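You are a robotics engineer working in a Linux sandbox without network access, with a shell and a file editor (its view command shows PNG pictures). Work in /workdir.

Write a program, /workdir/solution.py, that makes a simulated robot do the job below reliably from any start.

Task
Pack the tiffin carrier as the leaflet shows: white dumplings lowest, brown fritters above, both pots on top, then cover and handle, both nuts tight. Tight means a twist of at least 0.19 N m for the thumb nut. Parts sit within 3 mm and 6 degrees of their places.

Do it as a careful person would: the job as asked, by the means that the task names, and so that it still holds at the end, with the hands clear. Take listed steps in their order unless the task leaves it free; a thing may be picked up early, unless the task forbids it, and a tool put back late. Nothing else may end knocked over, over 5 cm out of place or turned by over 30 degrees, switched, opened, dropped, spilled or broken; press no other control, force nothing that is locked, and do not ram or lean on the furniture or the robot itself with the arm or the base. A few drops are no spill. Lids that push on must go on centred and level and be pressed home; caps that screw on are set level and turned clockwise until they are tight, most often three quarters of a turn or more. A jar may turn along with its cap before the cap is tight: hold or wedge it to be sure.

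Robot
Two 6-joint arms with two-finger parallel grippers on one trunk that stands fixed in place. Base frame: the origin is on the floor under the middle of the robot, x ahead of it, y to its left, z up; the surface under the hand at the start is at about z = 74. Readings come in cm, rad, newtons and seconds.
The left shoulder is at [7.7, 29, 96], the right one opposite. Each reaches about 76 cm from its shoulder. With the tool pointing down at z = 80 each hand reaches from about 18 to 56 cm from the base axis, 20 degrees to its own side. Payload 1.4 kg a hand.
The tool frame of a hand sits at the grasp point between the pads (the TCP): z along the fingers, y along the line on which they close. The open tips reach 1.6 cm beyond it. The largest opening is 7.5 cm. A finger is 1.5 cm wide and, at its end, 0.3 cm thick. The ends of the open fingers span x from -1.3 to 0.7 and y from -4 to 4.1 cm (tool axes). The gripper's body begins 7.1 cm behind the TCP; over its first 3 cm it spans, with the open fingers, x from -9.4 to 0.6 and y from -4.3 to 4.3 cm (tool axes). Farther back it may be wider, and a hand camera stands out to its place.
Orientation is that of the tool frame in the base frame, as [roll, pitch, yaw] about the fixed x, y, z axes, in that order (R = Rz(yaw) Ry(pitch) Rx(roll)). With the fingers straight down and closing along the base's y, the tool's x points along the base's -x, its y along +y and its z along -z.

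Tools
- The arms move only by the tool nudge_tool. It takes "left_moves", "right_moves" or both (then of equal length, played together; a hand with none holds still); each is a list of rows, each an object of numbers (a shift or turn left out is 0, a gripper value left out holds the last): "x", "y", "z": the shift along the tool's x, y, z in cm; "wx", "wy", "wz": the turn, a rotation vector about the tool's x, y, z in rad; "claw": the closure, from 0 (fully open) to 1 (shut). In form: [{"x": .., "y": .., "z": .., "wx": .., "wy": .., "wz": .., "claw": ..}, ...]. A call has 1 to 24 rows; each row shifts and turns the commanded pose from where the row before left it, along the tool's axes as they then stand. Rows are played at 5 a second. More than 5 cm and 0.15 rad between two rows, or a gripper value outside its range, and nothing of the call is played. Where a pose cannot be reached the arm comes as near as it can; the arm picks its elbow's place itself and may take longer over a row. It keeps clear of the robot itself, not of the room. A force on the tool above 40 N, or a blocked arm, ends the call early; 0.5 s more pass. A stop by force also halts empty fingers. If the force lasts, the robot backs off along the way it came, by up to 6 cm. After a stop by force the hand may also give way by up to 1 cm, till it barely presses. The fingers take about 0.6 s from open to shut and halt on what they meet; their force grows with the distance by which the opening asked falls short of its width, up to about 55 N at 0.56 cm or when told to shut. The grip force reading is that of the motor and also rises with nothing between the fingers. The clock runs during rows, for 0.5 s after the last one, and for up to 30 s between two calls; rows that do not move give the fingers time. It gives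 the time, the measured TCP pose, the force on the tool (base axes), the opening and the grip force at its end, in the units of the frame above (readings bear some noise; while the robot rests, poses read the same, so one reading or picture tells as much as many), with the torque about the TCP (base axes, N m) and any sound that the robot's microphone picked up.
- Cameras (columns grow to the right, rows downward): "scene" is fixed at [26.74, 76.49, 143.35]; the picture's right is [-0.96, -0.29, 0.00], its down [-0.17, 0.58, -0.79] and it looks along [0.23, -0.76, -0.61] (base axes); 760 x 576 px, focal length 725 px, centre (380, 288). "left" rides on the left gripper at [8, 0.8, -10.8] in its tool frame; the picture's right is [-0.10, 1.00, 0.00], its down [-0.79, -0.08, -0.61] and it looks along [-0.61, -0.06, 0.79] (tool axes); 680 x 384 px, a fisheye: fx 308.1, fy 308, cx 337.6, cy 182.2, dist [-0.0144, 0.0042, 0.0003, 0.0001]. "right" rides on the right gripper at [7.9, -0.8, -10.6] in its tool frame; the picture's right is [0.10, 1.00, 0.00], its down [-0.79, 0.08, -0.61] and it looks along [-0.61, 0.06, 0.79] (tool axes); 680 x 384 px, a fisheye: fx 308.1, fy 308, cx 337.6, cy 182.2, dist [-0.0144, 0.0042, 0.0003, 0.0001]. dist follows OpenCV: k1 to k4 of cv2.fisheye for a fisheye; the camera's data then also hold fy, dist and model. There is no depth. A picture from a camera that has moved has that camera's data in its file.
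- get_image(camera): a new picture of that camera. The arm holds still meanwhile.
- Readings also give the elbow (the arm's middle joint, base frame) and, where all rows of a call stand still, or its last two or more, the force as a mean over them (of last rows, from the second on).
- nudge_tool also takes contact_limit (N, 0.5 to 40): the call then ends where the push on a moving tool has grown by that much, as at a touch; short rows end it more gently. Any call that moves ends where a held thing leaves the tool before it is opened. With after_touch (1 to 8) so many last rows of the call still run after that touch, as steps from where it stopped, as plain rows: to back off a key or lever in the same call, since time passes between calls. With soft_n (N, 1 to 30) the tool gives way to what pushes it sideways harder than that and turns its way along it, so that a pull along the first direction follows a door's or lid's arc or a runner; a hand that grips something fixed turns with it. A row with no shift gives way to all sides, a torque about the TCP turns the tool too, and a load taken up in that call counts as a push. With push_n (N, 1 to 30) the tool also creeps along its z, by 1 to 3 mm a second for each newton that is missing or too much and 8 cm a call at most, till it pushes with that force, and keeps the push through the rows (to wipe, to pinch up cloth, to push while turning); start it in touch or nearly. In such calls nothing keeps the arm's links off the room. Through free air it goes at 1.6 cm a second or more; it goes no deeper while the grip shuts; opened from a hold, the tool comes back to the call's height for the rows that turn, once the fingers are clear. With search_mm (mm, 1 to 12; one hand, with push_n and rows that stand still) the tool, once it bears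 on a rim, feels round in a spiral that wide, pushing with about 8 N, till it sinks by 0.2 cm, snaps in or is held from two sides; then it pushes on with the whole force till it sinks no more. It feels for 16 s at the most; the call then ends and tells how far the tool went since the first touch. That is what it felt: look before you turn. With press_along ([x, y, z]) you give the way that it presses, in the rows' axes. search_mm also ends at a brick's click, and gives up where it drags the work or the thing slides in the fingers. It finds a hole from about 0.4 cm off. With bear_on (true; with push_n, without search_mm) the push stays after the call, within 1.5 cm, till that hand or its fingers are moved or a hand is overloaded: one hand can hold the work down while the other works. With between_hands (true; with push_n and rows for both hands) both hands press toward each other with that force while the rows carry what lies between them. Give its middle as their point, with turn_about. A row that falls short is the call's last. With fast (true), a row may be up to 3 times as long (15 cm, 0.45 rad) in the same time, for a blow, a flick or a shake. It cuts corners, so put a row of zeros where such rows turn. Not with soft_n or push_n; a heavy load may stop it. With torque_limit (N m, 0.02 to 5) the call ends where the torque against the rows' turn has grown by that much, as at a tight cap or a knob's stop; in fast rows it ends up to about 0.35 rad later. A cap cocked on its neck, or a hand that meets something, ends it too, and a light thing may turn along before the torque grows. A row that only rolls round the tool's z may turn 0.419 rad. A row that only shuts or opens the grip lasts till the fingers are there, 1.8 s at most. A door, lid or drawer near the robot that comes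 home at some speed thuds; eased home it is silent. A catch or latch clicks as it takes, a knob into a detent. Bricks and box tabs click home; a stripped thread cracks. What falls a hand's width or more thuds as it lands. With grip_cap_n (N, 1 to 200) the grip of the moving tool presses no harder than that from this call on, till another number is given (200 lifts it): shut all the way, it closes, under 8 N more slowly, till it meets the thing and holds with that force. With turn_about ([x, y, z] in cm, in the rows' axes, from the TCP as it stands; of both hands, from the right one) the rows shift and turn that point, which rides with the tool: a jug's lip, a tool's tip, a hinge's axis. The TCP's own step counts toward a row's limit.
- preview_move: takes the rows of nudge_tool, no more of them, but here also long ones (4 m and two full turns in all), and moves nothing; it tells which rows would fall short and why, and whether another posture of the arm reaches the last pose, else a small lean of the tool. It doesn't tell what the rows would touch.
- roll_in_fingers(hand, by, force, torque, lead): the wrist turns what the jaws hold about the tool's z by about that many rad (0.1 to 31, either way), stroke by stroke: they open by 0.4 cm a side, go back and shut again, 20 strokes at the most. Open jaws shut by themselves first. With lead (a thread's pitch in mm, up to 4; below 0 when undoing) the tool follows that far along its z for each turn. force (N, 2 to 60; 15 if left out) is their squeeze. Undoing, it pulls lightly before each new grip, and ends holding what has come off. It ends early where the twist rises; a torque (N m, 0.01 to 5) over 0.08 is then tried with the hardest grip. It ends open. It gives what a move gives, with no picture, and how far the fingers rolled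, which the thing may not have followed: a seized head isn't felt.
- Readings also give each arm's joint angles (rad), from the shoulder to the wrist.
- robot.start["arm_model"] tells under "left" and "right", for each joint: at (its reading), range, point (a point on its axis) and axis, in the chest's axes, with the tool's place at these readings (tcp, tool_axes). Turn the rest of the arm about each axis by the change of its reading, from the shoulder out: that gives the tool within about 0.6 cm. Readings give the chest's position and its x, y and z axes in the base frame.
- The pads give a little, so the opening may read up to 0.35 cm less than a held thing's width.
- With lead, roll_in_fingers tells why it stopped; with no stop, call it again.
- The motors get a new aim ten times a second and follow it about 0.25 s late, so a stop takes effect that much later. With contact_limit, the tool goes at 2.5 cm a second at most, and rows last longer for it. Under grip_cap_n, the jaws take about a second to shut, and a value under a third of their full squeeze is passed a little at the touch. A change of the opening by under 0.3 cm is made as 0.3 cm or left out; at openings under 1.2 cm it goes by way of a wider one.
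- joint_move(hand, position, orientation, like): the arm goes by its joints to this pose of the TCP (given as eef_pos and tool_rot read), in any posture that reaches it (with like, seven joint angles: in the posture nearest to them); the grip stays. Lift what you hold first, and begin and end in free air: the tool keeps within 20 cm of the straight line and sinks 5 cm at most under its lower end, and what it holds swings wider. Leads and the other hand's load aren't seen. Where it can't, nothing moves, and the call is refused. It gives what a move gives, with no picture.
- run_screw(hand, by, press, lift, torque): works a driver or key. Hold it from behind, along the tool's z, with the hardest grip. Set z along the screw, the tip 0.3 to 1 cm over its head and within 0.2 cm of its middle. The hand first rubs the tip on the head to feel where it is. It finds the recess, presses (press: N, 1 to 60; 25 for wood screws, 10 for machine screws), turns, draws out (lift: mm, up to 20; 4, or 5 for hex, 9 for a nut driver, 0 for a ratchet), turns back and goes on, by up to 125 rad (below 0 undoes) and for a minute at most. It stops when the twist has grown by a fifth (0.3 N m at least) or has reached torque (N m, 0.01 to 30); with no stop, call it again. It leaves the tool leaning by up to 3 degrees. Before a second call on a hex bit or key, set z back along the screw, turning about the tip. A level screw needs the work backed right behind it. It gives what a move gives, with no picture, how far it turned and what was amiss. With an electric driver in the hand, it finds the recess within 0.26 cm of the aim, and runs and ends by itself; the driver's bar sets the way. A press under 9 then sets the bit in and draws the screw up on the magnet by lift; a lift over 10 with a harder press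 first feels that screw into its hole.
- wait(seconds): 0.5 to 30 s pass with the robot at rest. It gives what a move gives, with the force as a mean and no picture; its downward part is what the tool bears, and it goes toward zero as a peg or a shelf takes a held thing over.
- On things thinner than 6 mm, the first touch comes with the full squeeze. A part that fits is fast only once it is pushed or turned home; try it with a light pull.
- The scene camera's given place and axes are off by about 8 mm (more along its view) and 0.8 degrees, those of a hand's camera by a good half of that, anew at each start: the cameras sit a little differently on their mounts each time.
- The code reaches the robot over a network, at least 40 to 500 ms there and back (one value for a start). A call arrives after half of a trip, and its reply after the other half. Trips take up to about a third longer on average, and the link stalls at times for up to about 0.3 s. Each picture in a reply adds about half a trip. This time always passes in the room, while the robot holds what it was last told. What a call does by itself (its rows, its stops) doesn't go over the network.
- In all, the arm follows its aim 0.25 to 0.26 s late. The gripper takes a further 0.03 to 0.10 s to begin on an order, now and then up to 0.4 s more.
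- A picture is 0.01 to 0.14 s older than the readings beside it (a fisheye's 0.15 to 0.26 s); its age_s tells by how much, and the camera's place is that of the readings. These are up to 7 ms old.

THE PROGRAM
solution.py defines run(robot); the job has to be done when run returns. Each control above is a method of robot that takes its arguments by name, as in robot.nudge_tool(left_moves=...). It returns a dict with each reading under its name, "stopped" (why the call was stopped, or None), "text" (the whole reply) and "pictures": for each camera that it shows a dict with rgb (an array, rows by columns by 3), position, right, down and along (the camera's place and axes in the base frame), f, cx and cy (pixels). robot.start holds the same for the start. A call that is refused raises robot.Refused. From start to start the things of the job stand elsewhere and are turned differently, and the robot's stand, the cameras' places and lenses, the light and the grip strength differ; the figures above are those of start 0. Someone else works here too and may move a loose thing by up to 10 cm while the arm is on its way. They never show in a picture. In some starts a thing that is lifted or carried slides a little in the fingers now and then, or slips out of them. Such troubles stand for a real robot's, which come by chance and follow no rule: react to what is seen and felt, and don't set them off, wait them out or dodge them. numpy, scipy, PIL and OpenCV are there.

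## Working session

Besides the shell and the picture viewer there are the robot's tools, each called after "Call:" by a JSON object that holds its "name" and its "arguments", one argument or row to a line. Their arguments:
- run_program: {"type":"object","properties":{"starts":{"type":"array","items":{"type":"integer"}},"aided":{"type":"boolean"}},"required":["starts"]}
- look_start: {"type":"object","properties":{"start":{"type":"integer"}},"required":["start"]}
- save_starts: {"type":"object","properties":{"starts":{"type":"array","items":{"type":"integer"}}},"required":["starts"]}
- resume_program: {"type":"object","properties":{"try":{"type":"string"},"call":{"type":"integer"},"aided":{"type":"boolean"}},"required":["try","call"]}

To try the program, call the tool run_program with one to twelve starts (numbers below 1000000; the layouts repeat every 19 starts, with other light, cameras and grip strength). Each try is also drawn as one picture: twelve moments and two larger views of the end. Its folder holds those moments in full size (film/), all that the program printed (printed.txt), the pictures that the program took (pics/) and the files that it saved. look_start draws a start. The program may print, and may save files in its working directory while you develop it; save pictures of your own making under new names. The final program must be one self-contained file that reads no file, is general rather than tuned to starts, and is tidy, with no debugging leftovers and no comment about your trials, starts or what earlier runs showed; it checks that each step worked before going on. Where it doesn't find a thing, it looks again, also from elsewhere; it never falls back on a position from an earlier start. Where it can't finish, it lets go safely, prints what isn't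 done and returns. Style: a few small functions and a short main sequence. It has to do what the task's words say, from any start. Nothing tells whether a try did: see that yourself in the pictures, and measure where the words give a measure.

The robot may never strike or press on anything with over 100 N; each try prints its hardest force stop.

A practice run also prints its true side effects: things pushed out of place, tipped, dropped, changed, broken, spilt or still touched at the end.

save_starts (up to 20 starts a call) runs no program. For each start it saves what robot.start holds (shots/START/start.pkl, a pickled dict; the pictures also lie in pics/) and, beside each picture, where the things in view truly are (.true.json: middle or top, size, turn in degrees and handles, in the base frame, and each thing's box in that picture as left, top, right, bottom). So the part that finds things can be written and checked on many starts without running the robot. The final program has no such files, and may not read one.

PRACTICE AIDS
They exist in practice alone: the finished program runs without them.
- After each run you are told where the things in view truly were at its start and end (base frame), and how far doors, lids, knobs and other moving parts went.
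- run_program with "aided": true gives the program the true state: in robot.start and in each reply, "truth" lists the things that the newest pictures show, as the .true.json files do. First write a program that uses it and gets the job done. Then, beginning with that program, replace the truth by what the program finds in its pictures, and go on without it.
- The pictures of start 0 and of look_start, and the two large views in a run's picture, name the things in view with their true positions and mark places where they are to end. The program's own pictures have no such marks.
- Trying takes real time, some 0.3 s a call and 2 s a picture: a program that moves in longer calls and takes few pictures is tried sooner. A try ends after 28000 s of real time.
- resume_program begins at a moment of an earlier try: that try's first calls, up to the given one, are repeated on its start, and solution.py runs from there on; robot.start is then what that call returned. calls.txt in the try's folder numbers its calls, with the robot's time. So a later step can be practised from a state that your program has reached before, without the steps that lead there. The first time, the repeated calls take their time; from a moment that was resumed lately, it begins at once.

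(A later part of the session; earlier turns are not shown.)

Call:
{"name": "run_program", "arguments": {
  "starts": [78,79,82,84,85,86,92,87,76,89,91,93],
  "aided": true
}}

```text
start 78: the program ran to its end; ended at 2636 s after 1487 calls; force stops 0; side effects: none; picture: runs/066_start78/film.png
truly, at the start (base frame, cm): tiffin carrier middle [51.5, 3.7, 82.5], turned -89.0 degrees; four-well tier middle [55.8, 38.1, 77.5], turned -16.0 degrees; rice dumpling middle [38.4, 10.7, 76.4], turned 112.0 degrees; rice dumpling middle [39.2, 5.2, 76.4], turned 174.0 degrees; rice dumpling middle [36.5, -0.7, 76.4], turned 146.0 degrees; rice dumpling middle [36.9, -7.6, 76.4], turned 95.0 degrees; four-well tier middle [35.6, 35.5, 77.5], turned -92.0 degrees; unniyappam fritter middle [29.0, 6.7, 76.4], turned 84.0 degrees; unniyappam fritter middle [31.0, 1.7, 76.4], turned -89.0 degrees; unniyappam fritter middle [29.3, -4.0, 76.4], turned 35.0 degrees; unniyappam fritter middle [31.3, -11.1, 76.4], turned -89.0 degrees; two-well tier middle [59.5, -42.1, 77.5], turned -122.0 degrees; chutney pot middle [55.5, 24.5, 77.0], turned 7.0 degrees; chutney pot middle [45.4, 20.0, 77.0], turned -92.0 degrees; carrier cover middle [32.5, -41.1, 76.4], turned 141.0 degrees; carrying handle middle [46.9, -18.5, 78.0], turned -27.0 degrees
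truly, at the end (base frame, cm): tiffin carrier middle [51.4, 3.6, 82.5], turned -89.0 degrees; four-well tier middle [51.3, 3.6, 81.7], turned -89.0 degrees; four-well tier middle [51.4, 3.7, 77.1], turned 90.0 degrees; two-well tier middle [51.4, 3.6, 86.3], turned -89.0 degrees; carrier cover middle [51.4, 3.7, 89.8], turned -89.0 degrees; carrying handle middle [51.3, 3.6, 92.2], turned 91.0 degrees; thumb nut middle [51.3, 12.0, 90.7], turned -41.0 degrees; thumb nut middle [51.6, -4.8, 90.7], turned -126.0 degrees; tier board middle [43.7, 31.3, 74.6], turned -92.0 degrees; handle board middle [44.7, -31.2, 74.6], turned -89.0 degrees
2 troubles; The carrier is packed.

start 79: the program ran to its end; ended at 3159 s after 1983 calls; force stops 0; side effects: none; picture: runs/066_start79/film.png
truly, at the start (base frame, cm): tiffin carrier middle [51.1, -13.9, 82.5], turned -92.0 degrees; four-well tier middle [53.1, 23.3, 77.5], turned -50.0 degrees; rice dumpling middle [31.9, 1.3, 75.7], turned 169.0 degrees; rice dumpling middle [31.8, -11.2, 76.4], turned -104.0 degrees; rice dumpling middle [33.7, -17.8, 76.4], turned -90.0 degrees; rice dumpling middle [32.1, -26.4, 76.4], turned 148.0 degrees; four-well tier middle [28.1, 27.8, 77.5], turned -147.0 degrees; unniyappam fritter middle [26.0, -3.1, 76.4], turned -63.0 degrees; unniyappam fritter middle [24.3, -11.1, 76.4], turned -54.0 degrees; unniyappam fritter middle [25.2, -20.4, 76.4], turned -144.0 degrees; unniyappam fritter middle [24.8, -30.5, 75.6], turned -20.0 degrees; two-well tier middle [47.3, -51.6, 77.5], turned -92.0 degrees; chutney pot middle [35.0, 12.2, 77.0], turned -73.0 degrees; chutney pot middle [38.9, 4.1, 77.0], turned 168.0 degrees; carrier cover middle [30.9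, -50.9, 76.4], turned -92.0 degrees; carrying handle middle [44.7, -36.2, 78.0], turned -2.0 degrees
truly, at the end (base frame, cm): tiffin carrier middle [51.0, -14.2, 82.5], turned -93.0 degrees; four-well tier middle [51.1, -14.1, 81.7], turned -93.0 degrees; four-well tier middle [51.0, -14.3, 77.1], turned 87.0 degrees; two-well tier middle [50.9, -14.2, 86.3], turned -93.0 degrees; carrier cover middle [51.0, -14.2, 89.8], turned -93.0 degrees; carrying handle middle [51.1, -14.3, 92.2], turned 87.0 degrees; thumb nut middle [51.5, -5.8, 90.7], turned -27.0 degrees; thumb nut middle [50.6, -22.6, 90.7], turned 148.0 degrees; handle board middle [39.3, -47.2, 74.6], turned -92.0 degrees; tier board middle [38.0, 17.6, 74.6], turned -89.0 degrees; snack board middle [30.5, -14.5, 74.4], turned -90.0 degrees
6 troubles; The carrier is packed.

start 82: the program ran to its end; ended at 2873 s after 1671 calls; force stops 0; side effects: none; picture: runs/066_start82/film.png
truly, at the start (base frame, cm): tiffin carrier middle [65.0, -6.9, 82.5], turned -84.0 degrees; four-well tier middle [68.6, 31.1, 77.5], turned -118.0 degrees; rice dumpling middle [52.1, 4.5, 76.4], turned 78.0 degrees; rice dumpling middle [52.1, -1.8, 76.4], turned -111.0 degrees; rice dumpling middle [50.2, -10.8, 76.4], turned -94.0 degrees; rice dumpling middle [50.4, -18.0, 76.4], turned -94.0 degrees; four-well tier middle [42.2, 33.1, 77.5], turned -99.0 degrees; unniyappam fritter middle [45.5, 1.6, 76.4], turned -94.0 degrees; unniyappam fritter middle [45.0, -4.8, 76.4], turned -94.0 degrees; unniyappam fritter middle [44.6, -11.1, 76.4], turned -94.0 degrees; unniyappam fritter middle [44.1, -17.5, 76.4], turned -94.0 degrees; two-well tier middle [66.1, -51.3, 77.5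], turned -6.0 degrees; chutney pot middle [70.9, 15.2, 77.0], turned 178.0 degrees; chutney pot middle [60.3, 12.0, 77.0], turned -116.0 degrees; carrier cover middle [44.3, -51.6, 76.4], turned 163.0 degrees; carrying handle middle [55.5, -31.4, 78.0], turned 155.0 degrees
truly, at the end (base frame, cm): tiffin carrier middle [64.8, -7.3, 82.5], turned -85.0 degrees; four-well tier middle [64.8, -7.4, 81.7], turned 95.0 degrees; four-well tier middle [64.8, -7.4, 77.1], turned 95.0 degrees; two-well tier middle [64.8, -7.4, 86.3], turned 95.0 degrees; carrier cover middle [64.7, -7.3, 89.8], turned -85.0 degrees; carrying handle middle [64.9, -7.3, 92.2], turned -85.0 degrees; thumb nut middle [64.1, 1.1, 90.7], turned 91.0 degrees; thumb nut middle [65.5, -15.7, 90.7], turned -140.0 degrees; handle board middle [55.6, -43.7, 74.6], turned -98.0 degrees; tier board middle [56.0, 24.5, 74.6], turned -83.0 degrees
2 troubles; The carrier is packed.

start 84: the program ran to its end; ended at 1787 s after 1238 calls; force stops 0; side effects: carrier dumpling broken; picture: runs/066_start84/film.png
truly, at the start (base frame, cm): tiffin carrier middle [66.6, -10.8, 82.5], turned -87.0 degrees; four-well tier middle [73.8, 24.1, 77.4], turned 68.0 degrees; rice dumpling middle [52.4, -2.2, 76.4], turned -159.0 degrees; rice dumpling middle [53.1, -11.9, 76.4], turned -88.0 degrees; rice dumpling middle [53.4, -18.3, 76.4], turned -88.0 degrees; rice dumpling middle [53.7, -24.7, 76.4], turned -88.0 degrees; four-well tier middle [45.6, 29.9, 77.5], turned -101.0 degrees; unniyappam fritter middle [46.4, -5.7, 76.4], turned -88.0 degrees; unniyappam fritter middle [46.7, -12.1, 76.4], turned -88.0 degrees; unniyappam fritter middle [44.3, -20.1, 76.4], turned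 -173.0 degrees; unniyappam fritter middle [46.0, -27.7, 76.4], turned -134.0 degrees; two-well tier middle [71.1, -55.0, 77.5], turned 22.0 degrees; chutney pot middle [72.3, 7.5, 77.0], turned 80.0 degrees; chutney pot middle [52.4, 13.6, 77.0], turned 37.0 degrees; carrier cover middle [50.4, -52.3, 76.4], turned -86.0 degrees; carrying handle middle [50.9, -37.9, 78.0], turned -178.0 degrees
truly, at the end (base frame, cm): tiffin carrier middle [66.5, -10.8, 82.5], turned -86.0 degrees; four-well tier middle [73.8, 24.1, 77.4], turned 68.0 degrees; rice dumpling middle [67.1, -37.0, 76.8], turned 144.0 degrees; rice dumpling middle [69.2, -13.1, 76.8], turned -99.0 degrees; rice dumpling middle [64.4, -13.5, 76.8], turned -64.0 degrees; rice dumpling middle [64.1, -8.3, 76.8], turned -44.0 degrees; four-well tier middle [66.5, -10.8, 77.1], turned 94.0 degrees; unniyappam fritter middle [46.4, -5.7, 76.4], turned -88.0 degrees; unniyappam fritter middle [46.7, -12.1, 76.4], turned -88.0 degrees; unniyappam fritter middle [44.3, -20.1, 76.4], turned -173.0 degrees; unniyappam fritter middle [46.0, -27.7, 76.4], turned -134.0 degrees; two-well tier middle [71.1, -55.0, 77.5], turned 22.0 degrees; chutney pot middle [72.3, 7.5, 77.0], turned 80.0 degrees; chutney pot middle [52.4, 13.6, 77.0], turned 37.0 degrees; carrier cover middle [50.4, -52.3, 76.4], turned -86.0 degrees; carrying handle middle [50.9, -37.9, 78.0], turned -178.0 degrees
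8 troubles; Not done: the dumplings, the middle tier, the fritters, the top tier, the pots, the cover, the handle, the first nut, the second nut, tightening the n

start 85: the program ran to its end; ended at 2662 s after 1524 calls; force stops 0; side effects: none; picture: runs/066_start85/film.png
truly, at the start (base frame, cm): tiffin carrier middle [58.5, -13.5, 82.5], turned -100.0 degrees; four-well tier middle [63.7, 33.1, 77.5], turned -111.0 degrees; rice dumpling middle [43.7, 7.0, 75.7], turned 92.0 degrees; rice dumpling middle [43.6, -5.6, 76.4], turned -119.0 degrees; rice dumpling middle [42.4, -12.7, 76.4], turned -19.0 degrees; rice dumpling middle [45.0, -20.9, 76.4], turned -140.0 degrees; four-well tier middle [40.9, 27.1, 77.5], turned -88.0 degrees; unniyappam fritter middle [35.8, -0.1, 76.4], turned -168.0 degrees; unniyappam fritter middle [34.8, -5.9, 76.4], turned -178.0 degrees; unniyappam fritter middle [36.5, -15.1, 76.4], turned -89.0 degrees; unniyappam fritter middle [36.6, -21.5, 76.4], turned -89.0 degrees; two-well tier middle [59.7, -46.5, 77.5], turned 66.0 degrees; chutney pot middle [64.9, 12.8, 77.0], turned 108.0 degrees; chutney pot middle [52.7, 14.4, 77.0], turned -100.0 degrees; carrier cover middle [36.6, -52.5, 76.4], turned -87.0 degrees; carrying handle middle [56.1, -28.9, 78.0], turned -1.0 degrees
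truly, at the end (base frame, cm): tiffin carrier middle [59.8, -12.9, 82.5], turned -113.0 degrees; four-well tier middle [59.8, -13.0, 81.7], turned 67.0 degrees; four-well tier middle [59.7, -12.8, 77.1], turned -112.0 degrees; two-well tier middle [59.7, -12.8, 86.3], turned 67.0 degrees; carrier cover middle [59.8, -12.8, 89.8], turned -113.0 degrees; carrying handle middle [59.8, -13.0, 92.2], turned 67.0 degrees; thumb nut middle [63.0, -5.1, 90.7], turned 61.0 degrees; thumb nut middle [56.6, -20.6, 90.8], turned -133.0 degrees; handle board middle [47.7, -42.6, 74.6], turned -89.0 degrees; tier board middle [49.2, 23.4, 74.6], turned -88.0 degrees; snack board middle [39.6, -11.7, 74.4], turned -89.0 degrees
1 troubles; The carrier is packed.

start 86: the program ran to its end; ended at 2340 s after 1573 calls; force stops 0; side effects: none; picture: runs/066_start86/film.png
truly, at the start (base frame, cm): tiffin carrier middle [61.5, -9.4, 82.5], turned -95.0 degrees; four-well tier middle [68.9, 32.8, 77.5], turned -86.0 degrees; rice dumpling middle [47.7, 0.9, 76.4], turned 94.0 degrees; rice dumpling middle [48.9, -6.7, 76.4], turned -90.0 degrees; rice dumpling middle [48.9, -13.1, 76.4], turned -90.0 degrees; rice dumpling middle [48.9, -19.5, 76.4], turned -90.0 degrees; four-well tier middle [47.8, 31.7, 77.5], turned 75.0 degrees; unniyappam fritter middle [42.5, -0.3, 76.4], turned -90.0 degrees; unniyappam fritter middle [40.1, -7.4, 76.4], turned -108.0 degrees; unniyappam fritter middle [42.5, -13.1, 76.4], turned -90.0 degrees; unniyappam fritter middle [42.5, -19.5, 76.4], turned -90.0 degrees; two-well tier middle [70.8, -47.7, 77.4], turned 114.0 degrees; chutney pot middle [66.6, 9.6, 77.0], turned 150.0 degrees; chutney pot middle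 [58.3, 9.8, 77.0], turned 34.0 degrees; carrier cover middle [42.3, -53.4, 76.4], turned 88.0 degrees; carrying handle middle [59.0, -32.3, 78.0], turned 2.0 degrees
truly, at the end (base frame, cm): tiffin carrier middle [61.7, -9.2, 82.5], turned -98.0 degrees; four-well tier middle [61.7, -9.3, 81.7], turned 81.0 degrees; four-well tier middle [61.7, -9.2, 77.1], turned -97.0 degrees; two-well tier middle [61.6, -9.2, 86.3], turned 82.0 degrees; carrier cover middle [61.7, -9.2, 89.8], turned 82.0 degrees; carrying handle middle [61.7, -9.3, 92.2], turned 82.0 degrees; thumb nut middle [62.9, -0.8, 90.7], turned 20.0 degrees; thumb nut middle [60.5, -17.5, 90.7], turned -56.0 degrees; handle board middle [54.4, -43.7, 74.6], turned -88.0 degrees; tier board middle [55.3, 23.9, 74.6], turned -93.0 degrees
2 troubles; The carrier is packed.

start 92: the program ran to its end; ended at 2939 s after 1649 calls; force stops 0; side effects: none; picture: runs/066_start92/film.png
truly, at the start (base frame, cm): tiffin carrier middle [57.4, -8.2, 82.5], turned -85.0 degrees; four-well tier middle [63.4, 22.7, 77.5], turned 177.0 degrees; rice dumpling middle [41.7, 1.2, 76.4], turned 96.0 degrees; rice dumpling middle [43.0, -5.1, 76.4], turned -90.0 degrees; rice dumpling middle [42.6, -9.9, 76.4], turned -4.0 degrees; rice dumpling middle [53.1, -20.2, 75.7], turned -75.0 degrees; four-well tier middle [44.1, 25.7, 77.5], turned -89.0 degrees; unniyappam fritter middle [36.6, 1.3, 76.4], turned -90.0 degrees; unniyappam fritter middle [35.7, -7.5, 76.4], turned 151.0 degrees; unniyappam fritter middle [35.4, -13.8, 76.4], turned 102.0 degrees; unniyappam fritter middle [33.7, -19.9, 76.4], turned -104.0 degrees; two-well tier middle [61.6, -50.8, 77.5], turned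 128.0 degrees; chutney pot middle [60.8, 8.5, 77.0], turned 78.0 degrees; chutney pot middle [43.1, 9.3, 77.0], turned 97.0 degrees; carrier cover middle [41.9, -47.2, 76.4], turned -87.0 degrees; carrying handle middle [54.3, -31.3, 78.0], turned 3.0 degrees
truly, at the end (base frame, cm): tiffin carrier middle [53.5, -6.5, 82.5], turned -65.0 degrees; four-well tier middle [53.5, -6.5, 81.7], turned 115.0 degrees; four-well tier middle [53.6, -6.5, 77.1], turned -65.0 degrees; two-well tier middle [53.6, -6.5, 86.3], turned 115.0 degrees; carrier cover middle [53.5, -6.4, 89.8], turned -65.0 degrees; carrying handle middle [53.6, -6.4, 92.2], turned 115.0 degrees; thumb nut middle [49.9, 1.1, 90.7], turned 1.0 degrees; thumb nut middle [57.0, -14.1, 90.7], turned 86.0 degrees; handle board middle [49.9, -42.8, 74.6], turned -87.0 degrees; tier board middle [52.4, 21.8, 74.6], turned -89.0 degrees
3 troubles; The carrier is packed.

start 87: the program ran to its end; ended at 2766 s after 1834 calls; force stops 0; side effects: none; picture: runs/066_start87/film.png
truly, at the start (base frame, cm): tiffin carrier middle [65.3, -15.4, 82.5], turned -89.0 degrees; four-well tier middle [69.0, 29.7, 77.5], turned -177.0 degrees; rice dumpling middle [48.5, -3.9, 76.4], turned -83.0 degrees; rice dumpling middle [51.8, -9.8, 76.4], turned -50.0 degrees; rice dumpling middle [49.9, -16.6, 76.4], turned -83.0 degrees; rice dumpling middle [50.6, -23.0, 76.4], turned -83.0 degrees; four-well tier middle [46.4, 29.3, 77.5], turned 105.0 degrees; unniyappam fritter middle [42.1, -4.6, 76.4], turned -83.0 degrees; unniyappam fritter middle [43.0, -12.0, 76.4], turned -3.0 degrees; unniyappam fritter middle [43.6, -17.3, 76.4], turned -83.0 degrees; unniyappam fritter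 middle [43.6, -26.4, 76.4], turned 76.0 degrees; two-well tier middle [70.9, -48.9, 77.4], turned -150.0 degrees; chutney pot middle [62.6, 12.1, 77.0], turned 154.0 degrees; chutney pot middle [52.5, 6.1, 77.0], turned -59.0 degrees; carrier cover middle [43.6, -57.9, 76.4], turned -111.0 degrees; carrying handle middle [58.1, -35.2, 78.0], turned 6.0 degrees
truly, at the end (base frame, cm): tiffin carrier middle [65.7, -15.8, 82.5], turned -90.0 degrees; four-well tier middle [65.8, -15.9, 81.7], turned 90.0 degrees; four-well tier middle [65.7, -15.9, 77.1], turned -90.0 degrees; two-well tier middle [65.7, -15.9, 86.3], turned -90.0 degrees; carrier cover middle [65.6, -15.8, 89.8], turned -90.0 degrees; carrying handle middle [65.8, -15.9, 92.2], turned 90.0 degrees; thumb nut middle [65.7, -24.2, 90.7], turned -25.0 degrees; thumb nut middle [65.6, -7.4, 90.7], turned -154.0 degrees; handle board middle [54.4, -46.9, 74.6], turned -84.0 degrees
2 troubles; The carrier is packed.

start 76: the program ran to its end; ended at 3137 s after 2084 calls; force stops 0; side effects: none; picture: runs/066_start76/film.png
truly, at the start (base frame, cm): tiffin carrier middle [65.3, -10.2, 82.5], turned -83.0 degrees; four-well tier middle [70.2, 28.3, 77.4], turned -128.0 degrees; rice dumpling middle [50.7, 2.0, 76.4], turned 171.0 degrees; rice dumpling middle [48.7, -6.4, 76.4], turned -90.0 degrees; rice dumpling middle [51.7, -13.1, 76.4], turned 3.0 degrees; rice dumpling middle [48.7, -19.2, 76.4], turned -90.0 degrees; four-well tier middle [46.2, 24.5, 77.5], turned -86.0 degrees; unniyappam fritter middle [39.7, 1.5, 76.4], turned 55.0 degrees; unniyappam fritter middle [42.3, -6.4, 76.4], turned -90.0 degrees; unniyappam fritter middle [42.3, -12.8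, 76.4], turned -90.0 degrees; unniyappam fritter middle [39.7, -18.2, 76.4], turned 85.0 degrees; two-well tier middle [67.1, -50.5, 77.5], turned -131.0 degrees; chutney pot middle [68.8, 9.4, 77.0], turned -74.0 degrees; chutney pot middle [58.3, 5.4, 76.5], turned -28.0 degrees; carrier cover middle [42.8, -45.3, 76.4], turned 105.0 degrees; carrying handle middle [60.1, -30.3, 78.0], turned 0.0 degrees
truly, at the end (base frame, cm): tiffin carrier middle [67.7, -8.8, 82.5], turned -107.0 degrees; four-well tier middle [67.8, -9.0, 81.8], turned 73.0 degrees; four-well tier middle [67.6, -8.8, 77.1], turned 73.0 degrees; two-well tier middle [67.8, -9.0, 86.4], turned -107.0 degrees; carrier cover middle [67.7, -8.7, 89.9], turned 73.0 degrees; carrying handle middle [67.6, -8.9, 92.4], turned 73.0 degrees; thumb nut middle [70.1, -0.8, 91.1], turned 71.0 degrees; thumb nut middle [65.3, -16.9, 90.9], turned 157.0 degrees; handle board middle [55.0, -41.4, 74.6], turned -90.0 degrees; tier board middle [54.7, 21.1, 74.6], turned -86.0 degrees
11 troubles; Not done: tightening the nuts.

start 89: the program ran to its end; ended at 2476 s after 1499 calls; force stops 0; side effects: none; picture: runs/066_start89/film.png
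truly, at the start (base frame, cm): tiffin carrier middle [54.5, -7.7, 82.5], turned -90.0 degrees; four-well tier middle [58.1, 31.0, 77.5], turned -50.0 degrees; rice dumpling middle [38.9, 7.4, 76.4], turned 12.0 degrees; rice dumpling middle [39.5, 1.9, 76.4], turned 163.0 degrees; rice dumpling middle [38.4, -8.6, 76.4], turned -21.0 degrees; rice dumpling middle [38.7, -14.2, 76.4], turned -90.0 degrees; four-well tier middle [38.1, 31.0, 77.5], turned -93.0 degrees; unniyappam fritter middle [31.2, 5.1, 76.4], turned 92.0 degrees; unniyappam fritter middle [32.3, -1.4, 76.4], turned -90.0 degrees; unniyappam fritter middle [29.3, -8.1, 76.4], turned 123.0 degrees; unniyappam fritter middle [31.1, -14.4, 76.4], turned 165.0 degrees; two-well tier middle [54.0, -43.2, 77.5], turned -82.0 degrees; chutney pot middle [60.9, 9.6, 76.5], turned -91.0 degrees; chutney pot middle [33.1, 17.9, 77.0], turned -96.0 degrees; carrier cover middle [33.5, -37.9, 76.4], turned 179.0 degrees; carrying handle middle [49.7, -24.2, 78.0], turned -3.0 degrees
truly, at the end (base frame, cm): tiffin carrier middle [54.6, -7.7, 82.5], turned -92.0 degrees; four-well tier middle [54.7, -7.8, 81.7], turned -92.0 degrees; four-well tier middle [54.6, -7.7, 77.1], turned -92.0 degrees; two-well tier middle [54.5, -7.8, 86.3], turned -92.0 degrees; carrier cover middle [54.6, -7.8, 89.8], turned -92.0 degrees; carrying handle middle [54.6, -7.8, 92.2], turned 87.0 degrees; thumb nut middle [54.9, 0.6, 90.7], turned -58.0 degrees; thumb nut middle [54.2, -16.1, 90.7], turned 94.0 degrees; handle board middle [44.1, -35.1, 74.6], turned -93.0 degrees; tier board middle [46.1, 26.5, 74.6], turned -93.0 degrees
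3 troubles; The carrier is packed.

start 91: the program ran to its end; ended at 2796 s after 1711 calls; force stops 0; side effects: none; picture: runs/066_start91/film.png
truly, at the start (base frame, cm): tiffin carrier middle [53.3, -11.2, 82.5], turned -105.0 degrees; four-well tier middle [59.1, 31.8, 77.5], turned -107.0 degrees; rice dumpling middle [38.7, 0.0, 76.4], turned -90.0 degrees; rice dumpling middle [38.7, -6.4, 76.4], turned -90.0 degrees; rice dumpling middle [37.7, -16.0, 76.4], turned 173.0 degrees; rice dumpling middle [36.2, -23.5, 76.3], turned 157.0 degrees; four-well tier middle [33.7, 31.4, 77.5], turned 40.0 degrees; unniyappam fritter middle [32.3, 0.0, 76.4], turned -90.0 degrees; unniyappam fritter middle [32.3, -6.4, 76.4], turned -90.0 degrees; unniyappam fritter middle [31.8, -14.1, 76.4], turned 112.0 degrees; unniyappam fritter middle [29.5, -23.5, 76.1], turned 134.0 degrees; two-well tier middle [55.3, -52.0, 77.5], turned -72.0 degrees; chutney pot middle [56.4, 6.8, 77.0], turned -72.0 degrees; chutney pot middle [44.9, 10.1, 77.0], turned -95.0 degrees; carrier cover middle [37.0, -43.5, 76.4], turned -90.0 degrees; carrying handle middle [50.2, -28.3, 78.0], turned 0.0 degrees
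truly, at the end (base frame, cm): tiffin carrier middle [53.3, -11.7, 82.5], turned -104.0 degrees; four-well tier middle [53.3, -11.7, 81.7], turned 76.0 degrees; four-well tier middle [53.4, -11.7, 77.1], turned -104.0 degrees; two-well tier middle [53.2, -11.6, 86.3], turned -104.0 degrees; carrier cover middle [53.3, -11.7, 89.8], turned -104.0 degrees; carrying handle middle [53.3, -11.7, 92.2], turned 76.0 degrees; thumb nut middle [55.3, -3.5, 90.7], turned -72.0 degrees; thumb nut middle [51.3, -19.8, 90.7], turned 165.0 degrees; handle board middle [45.2, -39.5, 74.6], turned -90.0 degrees; tier board middle [43.9, 21.4, 74.6], turned -95.0 degrees; snack board middle [35.5, -9.5, 74.4], turned -90.0 degrees
3 troubles; The carrier is packed.

start 93: the program ran to its end; ended at 2154 s after 1473 calls; force stops 0; side effects: none; picture: runs/066_start93/film.png
truly, at the start (base frame, cm): tiffin carrier middle [58.3, -1.8, 82.5], turned -87.0 degrees; four-well tier middle [63.0, 30.8, 77.5], turned -180.0 degrees; rice dumpling middle [45.2, 12.1, 75.6], turned 119.0 degrees; rice dumpling middle [42.7, -3.1, 76.4], turned -96.0 degrees; rice dumpling middle [42.0, -9.5, 76.4], turned -96.0 degrees; rice dumpling middle [40.0, -16.4, 76.4], turned -89.0 degrees; four-well tier middle [38.8, 39.5, 77.5], turned 44.0 degrees; unniyappam fritter middle [37.0, 3.9, 76.4], turned -96.0 degrees; unniyappam fritter middle [36.3, -2.4, 76.4], turned -96.0 degrees; unniyappam fritter middle [33.6, -7.7, 76.4], turned 19.0 degrees; unniyappam fritter middle [34.9, -15.1, 76.4], turned -96.0 degrees; two-well tier middle [60.2, -41.9, 77.5], turned 122.0 degrees; chutney pot middle [61.7, 14.3, 77.0], turned 50.0 degrees; chutney pot middle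 [52.8, 17.1, 77.0], turned -92.0 degrees; carrier cover middle [39.2, -40.3, 76.4], turned -91.0 degrees; carrying handle middle [52.7, -25.5, 78.0], turned -1.0 degrees
truly, at the end (base frame, cm): tiffin carrier middle [58.3, -2.2, 82.5], turned -87.0 degrees; four-well tier middle [58.3, -2.1, 81.7], turned 93.0 degrees; four-well tier middle [58.2, -2.1, 77.1], turned -87.0 degrees; two-well tier middle [58.3, -2.1, 86.3], turned 93.0 degrees; carrier cover middle [58.2, -2.2, 89.8], turned -87.0 degrees; carrying handle middle [58.4, -2.2, 92.2], turned 93.0 degrees; thumb nut middle [57.8, 6.2, 90.7], turned -178.0 degrees; thumb nut middle [58.7, -10.6, 90.7], turned -133.0 degrees; handle board middle [47.5, -36.5, 74.6], turned -91.0 degrees; tier board middle [51.2, 28.4, 74.6], turned -92.0 degrees
2 troubles; The carrier is packed.
```

```bash
cd /workdir; cat tmp/tr.sh tmp/sh.sh; bash tmp/tr.sh 066 | cut -c1-200; python3 tmp/t92.py 066 | cut -c1-200
```

```text
#!/bin/bash
# troubles of a batch
cd /workdir; for d in runs/$1_*; do echo "## $d: $(grep '==== step' $d/out.txt | tail -1)"; grep -B1 '^Trouble' $d/out.txt | grep -v '^--' | paste - - | sed 's/Trouble with//; s/stopped in row [0-9]* //; s/; the comm.*//; s/   from //; s/\t/ /' | awk '{c=$3; $2="";$3=""; k=$0; if(k==p){printf ",%s",c}else{printf "%s  %s @%s",(NR>1?"\n":""),k,c}; p=k} END{print ""}' | cut -c1-190; grep -A30 Traceback $d/out.txt | grep "File" | tail -4 | sed 's/.*line/   TB line/' | tr '\n' ' '; done
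#!/bin/bash
# sh.sh run_start from to [keep-regex]: log lines between two calls
awk -v a=$2 -v b=$3 '/^snap /{n=$2} /^   TEXT /{n=$2} /^   stroke /{n=$2} /^====/{n=$6} / call [0-9]+$/{n=$NF} n>=a&&n<=b' /workdir/runs/${1/_/_start}/out.txt | grep -v "^   seen\|stops so far\|head pan" | python3 -c "
import sys,re
k='${4:-.}'
for l in sys.stdin:
    if l.startswith('snap'): l=' '.join(w for w in l.split() if not re.match(r'.{4,6}\[',w) or re.match(k,w))
    print(re.sub(r' +',' ',l.rstrip())[:200])"
## runs/066_start76: ==== step 11 done, call 1447 t 2050.7 cpu 159 wall 2955
  stack   the cover: the cover does not sit right. @964
  stack/thread   the handle: the carrier is not where it was expected. @1088
  place_nut/bring/examine   the second nut: the nut is not where it was. @1304
  fasten/turn_nut   tightening the nuts: the fingers missed the nut. @1637
  fasten/place_nut/check_nuts   tightening the nuts: the carrier is not where it was expected. @1702,1765,1825,1886,1950,2013,2073
## runs/066_start78: ==== step 12 done, call 1476 t 2619.0 cpu 171 wall 4180
  stack   the lowest tier: the four-well tier does not sit right. @164
  place_nut/bring/pick/confirm/examine   the second nut: the nut is not where it was. @1006
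## runs/066_start79: ==== step 12 done, call 1971 t 3142.2 cpu 146 wall 4732
  survey/learn   finding the parts: the leaflet was not seen well enough. @107,224,337,453,560,672
## runs/066_start82: ==== step 12 done, call 1659 t 2855.0 cpu 176 wall 4805
  stack/thread   the middle tier: the four-well tier has turned in the fingers. @416
  stack/thread   the top tier: the two-well tier has turned in the fingers. @775
## runs/066_start84: ==== step 2 done, call 197 t 306.8 cpu 60 wall 417
  fill/nest/lower/settle/line/play/send   the dumplings: (right hand): the held thing left the tool @336
  fill/bring/pick/cradle/send   the dumplings: (right hand): the held thing left the tool @464
  TEXT   hand): the held thing left the tool @(right
  fill/nearest_loose   the dumplings: a dumpling was not found. @544
  fill/bring   the dumplings: the dumpling could not be taken. @742,943
  fill/nearest_loose   the dumplings: a dumpling was not found. @1045
  fill/bring   the dumplings: the dumpling could not be taken. @1226
## runs/066_start85: ==== step 12 done, call 1513 t 2644.6 cpu 144 wall 4486
  fill/bring/shift/pick   the pots: the fingers missed the pot. @717
## runs/066_start86: ==== step 12 done, call 1562 t 2325.5 cpu 172 wall 4121
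  stack/bring/pick/confirm/examine   the lowest tier: the four-well tier is not where it was. @131
  stack/thread   the handle: the carrier is not where it was expected. @929
## runs/066_start87: ==== step 12 done, call 1824 t 2752.5 cpu 208 wall 5137
  stack/bring/pick/line/play/send/balk   the lowest tier: the left arm fell short. @152
  stack/thread   the lowest tier: the four-well tier has turned in the fingers. @274
## runs/066_start89: ==== step 12 done, call 1489 t 2461.7 cpu 181 wall 4094
  stack/bring/pick/check_hold   the middle tier: the four-well tier is not in the hand. @333
  TEXT   hand): the held thing left the tool @(left
  stack/thread   the handle: the carrier is not where it was expected. @886
## runs/066_start91: ==== step 12 done, call 1700 t 2780.5 cpu 153 wall 4336
  survey   finding the parts: the carrier was not found. @110
  survey/learn   finding the parts: the leaflet was not seen well enough. @220
  stack/thread   the handle: the carrier is not where it was expected. @1121
## runs/066_start92: ==== step 12 done, call 1639 t 2923.5 cpu 186 wall 4845
  fill/look_in/refit   the dumplings: the four-well tier is not where it was expected. @209
  fill/bring/pick/confirm/examine   the pots: the pot is not where it was. @731
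  place_nut/bring/examine   the first nut: the nut is not where it was. @1027
## runs/066_start93: ==== step 12 done, call 1462 t 2140.0 cpu 176 wall 3612
  stack/bring/pick/confirm/examine   the middle tier: the four-well tier is not where it was. @356
  stack/thread   the top tier: the two-well tier has turned in the fingers. @644
start76 rice 2073 [0.19, 0.32, 0.3, 0.22]  unni 2073 [0.2, 0.27, 0.27, 0.49]  chut 2073 [0.2, 0.12] 2
start78 rice 1475 [0.04, 0.08, 0.18, 0.18]  unni 1475 [0.13, 0.15, 0.03, 0.11]  chut 1475 [0.17, 0.07] 0
start79 rice 1970 [0.16, 0.19, 0.14, 0.17]  unni 1970 [0.04, 0.06, 0.04, 0.06]  chut 1970 [0.09, 0.06] 0
start82 rice 1658 [0.09, 0.06, 0.13, 0.05]  unni 949 [0.01, 0.15, 0.1, 0.29]  chut 1658 [0.04, 0.12] 0
start84
start85 rice 707 [0.09, 0.16, 0.09, 0.06]  unni 1512 [0.26, 0.14, 0.16, 0.11]  chut 1512 [0.11, 0.09] 0
start86 rice 1561 [0.07, 0.21, 0.07, 0.07]  unni 1561 [0.09, 0.05, 0.13, 0.09]  chut 1561 [0.09, 0.13] 0
start87 rice 1823 [0.13, 0.15, 0.21, 0.15]  unni 1025 [0.07, 0.3, 0.23, 0.45]  chut 1823 [0.05, 0.11] 0
start89 rice 1488 [0.06, 0.19, 0.06, 0.13]  unni 1488 [0.06, 0.17, 0.24, 0.13]  chut 1488 [0.05, 0.1] 0
start91 rice 1699 [0.36, 0.09, 0.1, 0.1]  unni 1699 [0.2, 0.2, 0.22, 0.01]  chut 1699 [0.05, 0.17] 0
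start92 rice 1638 [0.12, 0.02, 0.16, 0.08]  unni 1638 [0.02, 0.24, 0.21, 0.13]  chut 1638 [0.14, 0.09] 0
start93 rice 469 [0.22, 0.06, 0.05, 0.1]  unni 1461 [0.11, 0.24, 0.11, 0.26]  chut 1461 [0.14, 0.09] 0
```

```bash
cd /workdir && bash tmp/sh.sh 066_84 300 760 'rice' | cut -c1-175
```

```text
snap 306 426.4 gaze r [ 56.3 -12.8 87.2] 7.49
 refit four-well tier [ 64.67 -10.92 74.72] by [-0.01 -0.25 -0.03 0.07 -0.06 -0.1 ] 0.83
 inside [2.39 2.56 0.35] 0.0 0.59 [0.16 0.49 0.3 0.21]
 inside [-2.71 -2.21 0.35] 0.0 0.55 [0.16 0.49 0.3 0.21]
 inside [ 2.33 -2.29 0.35] 0.0 0.49 [0.16 0.49 0.3 0.21]
 fill [np.float64(0.4), np.float64(1.19), np.float64(0.75)] 3
 bring dumpling [50.54 -2.39 74.75] right 1.6 [ 7 10] [0.3 inf] [0.2 1.1] meet inf
snap 312 433.4 pick r [48.8 -3.8 82.5] 5.0 riceng[52.4,-2.2,76.4]y-159t0
 refit dumpling [50.37 -2.38 74.71] by [-0.17 0.01 -0.04 -0. -0. 0. ] 0.78
snap 323 443.7 check_hold r [49.6 -2.7 80.6] 3.31 riceng[52.2,-2.2,80.0]y-156t3
 nest 0.9 0.05
snap 330 454.0 check_hold r [66.5 -8.2 83.7] 3.31 riceng[69.1,-7.9,83.2]y-177t2 riceng[69.2,-13.1,76.8]y-99t0 riceng[64.3,-13.3,76.8]y-59t0 riceng[64.2,-8.3,76.8]y-44t0
 refit four-well tier [ 64.63 -10.96 74.76] by [ 0.03 -0.3 0.01 -0.25 -0.06 -0.06] 0.9
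 TEXT 336 stopped in row 1 (right hand): the held thing left the tool; the commanded pose is now the measured one
 from fill/nest/lower/settle/line/play/send call 336
Trouble with the dumplings: stopped in row 1 (right hand): the held thing left the tool; the commanded pose is now the measured one.
snap 348 478.8 check_hold r [ 64.2 -36.6 81.3] 2.84 riceng[66.9,-36.7,80.6]y144t1
 wells [4.25 1.05 1.76 1.04]
snap 413 595.2 gaze r [ 56. -13.1 87.6] 7.49
 refit four-well tier [ 64.62 -10.91 74.7 ] by [-0.05 0.1 0.08 -0.06 -0.02 -0.09] 0.78
 inside [2.38 2.57 0.35] 0.0 0.57 [0.25 0.66 0.29 0.26]
 inside [ 2.32 -2.3 0.35] 0.0 0.54 [0.25 0.66 0.29 0.26]
 inside [-2.72 -2.21 0.35] 0.0 0.54 [0.25 0.66 0.29 0.26]
 fill [np.float64(0.45), np.float64(0.75), np.float64(1.19)] 2
 bring dumpling [ 62.37 -13.44 74.98] right 3.4 [26 5] [inf inf] [1.6 1.8] meet inf
snap 418 600.8 pick r [ 61.4 -14.2 83.7] 4.18 riceng[69.2,-13.1,76.8]y-99t0 riceng[64.3,-13.4,76.8]y-59t0 riceng[64.1,-8.3,76.8]y-44t0
 refit four-well tier [ 64.76 -10.96 74.73] by [0.01 0.24 0.1 0.12 0.11 0.18] 0.8
snap 433 615.4 check_hold r [ 62.5 -13.6 81.3] 3.24 riceng[69.2,-13.1,76.8]y-99t0 riceng[64.4,-13.4,80.3]y-59t0 riceng[64.1,-8.3,76.8]y-44t0
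 nest 1.4 0.05
snap 437 618.8 check_hold r [ 62.4 -14. 83.2] 3.24 riceng[69.2,-13.1,76.8]y-99t0 riceng[64.3,-13.8,82.1]y-64t1 riceng[64.1,-8.3,76.8]y-44t0
 refit four-well tier [ 64.81 -10.87 74.88] by [-0.09 0.05 0.15 0.08 0. 0.05] 0.75
 lowered [ 0.03 -0.02 0.05] [ 0.1 0.2 0.1 -0.2 0.1 0.1]
snap 450 632.7 gaze r [ 55.9 -13.1 87.1] 7.49
 refit four-well tier [ 64.66 -10.94 74.75] by [-0.02 0.15 -0.13 -0.05 -0.06 -0.08] 0.76
 inside [2.38 2.57 0.35] 0.0 0.6 [0.23 0.53 0.22 0.24]
 inside [ 2.48 -2.27 0.35] 0.0 0.56 [0.23 0.53 0.22 0.24]
 inside [-2.71 -2.21 0.35] 0.0 0.54 [0.23 0.53 0.22 0.24]
 fill [np.float64(0.47), np.float64(0.67), np.float64(1.17)] 3
 bring dumpling [ 65.44 -37.11 74.89] right 1.5 [67 10] [inf inf] [0.4 1.1] meet inf
snap 457 642.0 pick r [ 63.4 -36. 82.6] 5.0 riceng[67.1,-36.8,76.8]y144t0
 refit dumpling [ 65.48 -37.28 74.94] by [ 0.04 -0.17 0.06 0. 0. -0. ] 0.5
 TEXT 464 stopped in row 1 (right hand): the held thing left the tool; the commanded pose is now the measured one
 from fill/bring/pick/cradle/send call 464
Trouble with the dumplings: stopped in row 1 (right hand): the held thing left the tool; the commanded pose is now the measured one.
 TEXT 467 stopped in row 1 (right hand): the held thing left the tool; the commanded pose is now the measured one
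Trouble with the dumplings: stopped in row 1 (right hand): the held thing left the tool; the commanded pose is now the measured one.
 wells [4.3 1.06 1.85 1.06]
snap 528 762.6 gaze r [ 55.9 -13.1 87.5] 7.49
 refit four-well tier [ 64.59 -10.91 74.71] by [-0.01 0.09 -0.16 -0.07 -0.02 -0.04] 0.81
 inside [2.38 2.58 0.35] 0.0 0.62 [0.23 0.66 0.29 0.25]
 inside [-2.7 -2.22 0.35] 0.0 0.53 [0.23 0.66 0.29 0.25]
 inside [ 2.47 -2.27 0.35] 0.0 0.48 [0.23 0.66 0.29 0.25]
snap 534 770.2 gaze r [ 57.9 -22.5 93.1] 7.49
 refit four-well tier [ 64.64 -10.86 74.72] by [-0.07 0.15 -0.15 -0.19 -0.26 -0.14] 0.78
 inside [2.36 2.56 0.35] 0.0 0.57 [0.27 0.7 0.44 0.28]
 inside [-2.72 -2.23 0.35] 0.0 0.53 [0.27 0.7 0.44 0.28]
 inside [ 2.43 -2.3 0.35] 0.0 0.31 [0.27 0.7 0.44 0.28]
 fill [np.float64(0.46), np.float64(1.15), np.float64(0.58)] 3
snap 539 779.6 gaze r [ 61.1 -35.7 84. ] 7.49 riceng[67.1,-37.0,76.8]y144t0
snap 544 785.3 gaze r [ 61.7 -39.2 84. ] 7.49 riceng[67.1,-37.0,76.8]y144t0
 examine dumpling [ 65.48 -37.19 75.02] 0 138 0.57
 from fill/nearest_loose call 544
Trouble with the dumplings: a dumpling was not found.
 wells [4.29 1.06 1.83 1.06]
snap 613 905.7 gaze r [ 56. -13.1 87.3] 7.49
 refit four-well tier [ 64.66 -10.94 74.72] by [-0.02 0.17 -0.16 0.02 -0.08 0.07] 0.81
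 inside [2.39 2.56 0.35] 0.0 0.62 [0.28 0.52 0.23 0.25]
 inside [ 2.48 -2.27 0.35] 0.0 0.56 [0.28 0.52 0.23 0.25]
 inside [-2.71 -2.22 0.35] 0.0 0.53 [0.28 0.52 0.23 0.25]
snap 619 913.3 gaze r [ 57.9 -22.4 93.1] 7.49
 refit four-well tier [ 64.58 -10.81 74.79] by [-0.16 0.09 -0.09 -0.34 0.09 0.08] 0.75
 inside [2.39 2.55 0.35] 0.0 0.57 [0.26 0.68 0.43 0.28]
 inside [-2.7 -2.23 0.35] 0.0 0.55 [0.26 0.68 0.43 0.28]
 inside [ 2.46 -2.28 0.35] 0.0 0.37 [0.26 0.68 0.43 0.28]
 fill [np.float64(0.39), np.float64(1.1), np.float64(0.63)] 3
snap 624 922.5 gaze r [ 61.1 -35.8 83.9] 7.49 riceng[67.1,-37.0,76.8]y144t0
snap 629 928.3 gaze r [ 61.6 -39.3 83.7] 7.49 riceng[67.1,-37.0,76.8]y144t0
 examine dumpling [ 65.49 -37.14 74.98] 0 95 0.66
 bring dumpling [ 65.49 -37.14 74.98] right 1.5 [67 10] [inf inf] [0.4 1.1] meet inf
snap 635 936.5 pick r [ 63.5 -36.3 82.8] 5.0 riceng[67.1,-37.0,76.8]y144t0
 refit dumpling [ 65.56 -37.19 75.04] by [ 0.07 -0.05 0.06 0. 0. -0. ] 0.42
snap 640 942.0 gaze r [ 61.2 -35.7 84.2] 7.49 riceng[67.1,-37.0,76.8]y144t0
snap 645 947.7 gaze r [ 61.6 -39.1 84.1] 7.49 riceng[67.1,-37.0,76.8]y144t0
 examine dumpling [ 65.61 -37.09 74.93] 0 24 0.62
 bring dumpling [ 65.61 -37.09 74.93] right 1.5 [67 10] [inf inf] [0.4 1.1] meet inf
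snap 651 955.9 pick r [ 63.7 -36.3 82.9] 5.0 riceng[67.1,-37.0,76.8]y144t0
 refit dumpling [ 65.66 -37.18 74.99] by [ 0.06 -0.1 0.06 0. 0. -0. ] 0.42
snap 656 961.4 gaze r [ 61.2 -35.6 83.6] 7.49 riceng[67.1,-37.0,76.8]y144t0
snap 661 967.2 gaze r [ 61.7 -39. 84.1] 7.49 riceng[67.1,-37.0,76.8]y144t0
 examine dumpling [ 65.58 -37.12 74.92] 0 -129 0.56
 bring dumpling [ 65.58 -37.12 74.92] right 1.5 [67 10] [inf inf] [0.4 1.1] meet inf
snap 667 975.6 pick r [ 63.6 -36.4 82.7] 5.0 riceng[67.1,-37.0,76.8]y144t0
 refit dumpling [ 65.48 -37.57 74.86] by [-0.09 -0.44 -0.06 0. -0. -0. ] 0.4
snap 672 981.0 gaze r [ 61.3 -35.6 84.1] 7.49 riceng[67.1,-37.0,76.8]y144t0
snap 677 986.8 gaze r [ 61.7 -39.1 84.1] 7.49 riceng[67.1,-37.0,76.8]y144t0
 examine dumpling [ 65.54 -37.09 74.96] 0 145 0.6
 bring dumpling [ 65.54 -37.09 74.96] right 1.5 [67 10] [inf inf] [0.4 1.1] meet inf
snap 684 996.1 pick r [ 63.5 -36.3 82.8] 5.0 riceng[67.1,-37.0,76.8]y144t0
 refit dumpling [ 65.64 -37.07 74.99] by [ 0.11 0.02 0.03 -0. 0. -0. ] 0.38
snap 689 1001.5 gaze r [ 61.3 -35.6 84.1] 7.49 riceng[67.1,-37.0,76.8]y144t0
snap 694 1007.3 gaze r [ 61.6 -39. 83.8] 7.49 riceng[67.1,-37.0,76.8]y144t0
 examine dumpling [ 65.56 -37.13 74.97] 0 -51 0.57
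 bring dumpling [ 65.56 -37.13 74.97] right 1.5 [67 10] [inf inf] [0.4 1.1] meet inf
snap 700 1015.5 pick r [ 63.6 -36.3 82.8] 5.0 riceng[67.1,-37.0,76.8]y144t0
 refit dumpling [ 65.58 -37.11 75.01] by [ 0.01 0.02 0.03 -0. 0. -0. ] 0.4
snap 705 1020.9 gaze r [ 61.3 -35.7 84. ] 7.49 riceng[67.1,-37.0,76.8]y144t0
snap 710 1026.7 gaze r [ 61.6 -39.1 84.2] 7.49 riceng[67.1,-37.0,76.8]y144t0
 examine dumpling [ 65.56 -37.11 74.92] 0 90 0.64
 bring dumpling [ 65.56 -37.11 74.92] right 1.5 [67 10] [inf inf] [0.4 1.1] meet inf
snap 716 1034.8 pick r [ 63.5 -36.3 82.7] 5.0 riceng[67.1,-37.0,76.8]y144t0
 refit dumpling [ 65.66 -37.11 75.02] by [ 0.09 0.01 0.09 -0. 0. -0. ] 0.42
snap 721 1040.3 gaze r [ 61.2 -35.7 84. ] 7.49 riceng[67.1,-37.0,76.8]y144t0
snap 726 1046.0 gaze r [ 61.7 -39. 84.1] 7.49 riceng[67.1,-37.0,76.8]y144t0
 examine dumpling [ 65.51 -37.14 74.97] 0 -154 0.62
 bring dumpling [ 65.51 -37.14 74.97] right 1.5 [67 10] [inf inf] [0.4 1.1] meet inf
snap 732 1054.3 pick r [ 63.5 -36.4 82.8] 5.0 riceng[67.1,-37.0,76.8]y144t0
 refit dumpling [ 65.58 -37.09 75.03] by [ 0.06 0.05 0.05 -0. 0. -0. ] 0.42
snap 737 1059.7 gaze r [ 61.2 -35.6 84.1] 7.49 riceng[67.1,-37.0,76.8]y144t0
snap 742 1065.6 gaze r [ 61.5 -39.1 84.2] 7.49 riceng[67.1,-37.0,76.8]y144t0
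 examine dumpling [ 65.56 -37.1 74.91] 0 34 0.61
 from fill/bring call 742
Trouble with the dumplings: the dumpling could not be taken.
 wells [4.3 1.06 1.85 1.06]
```

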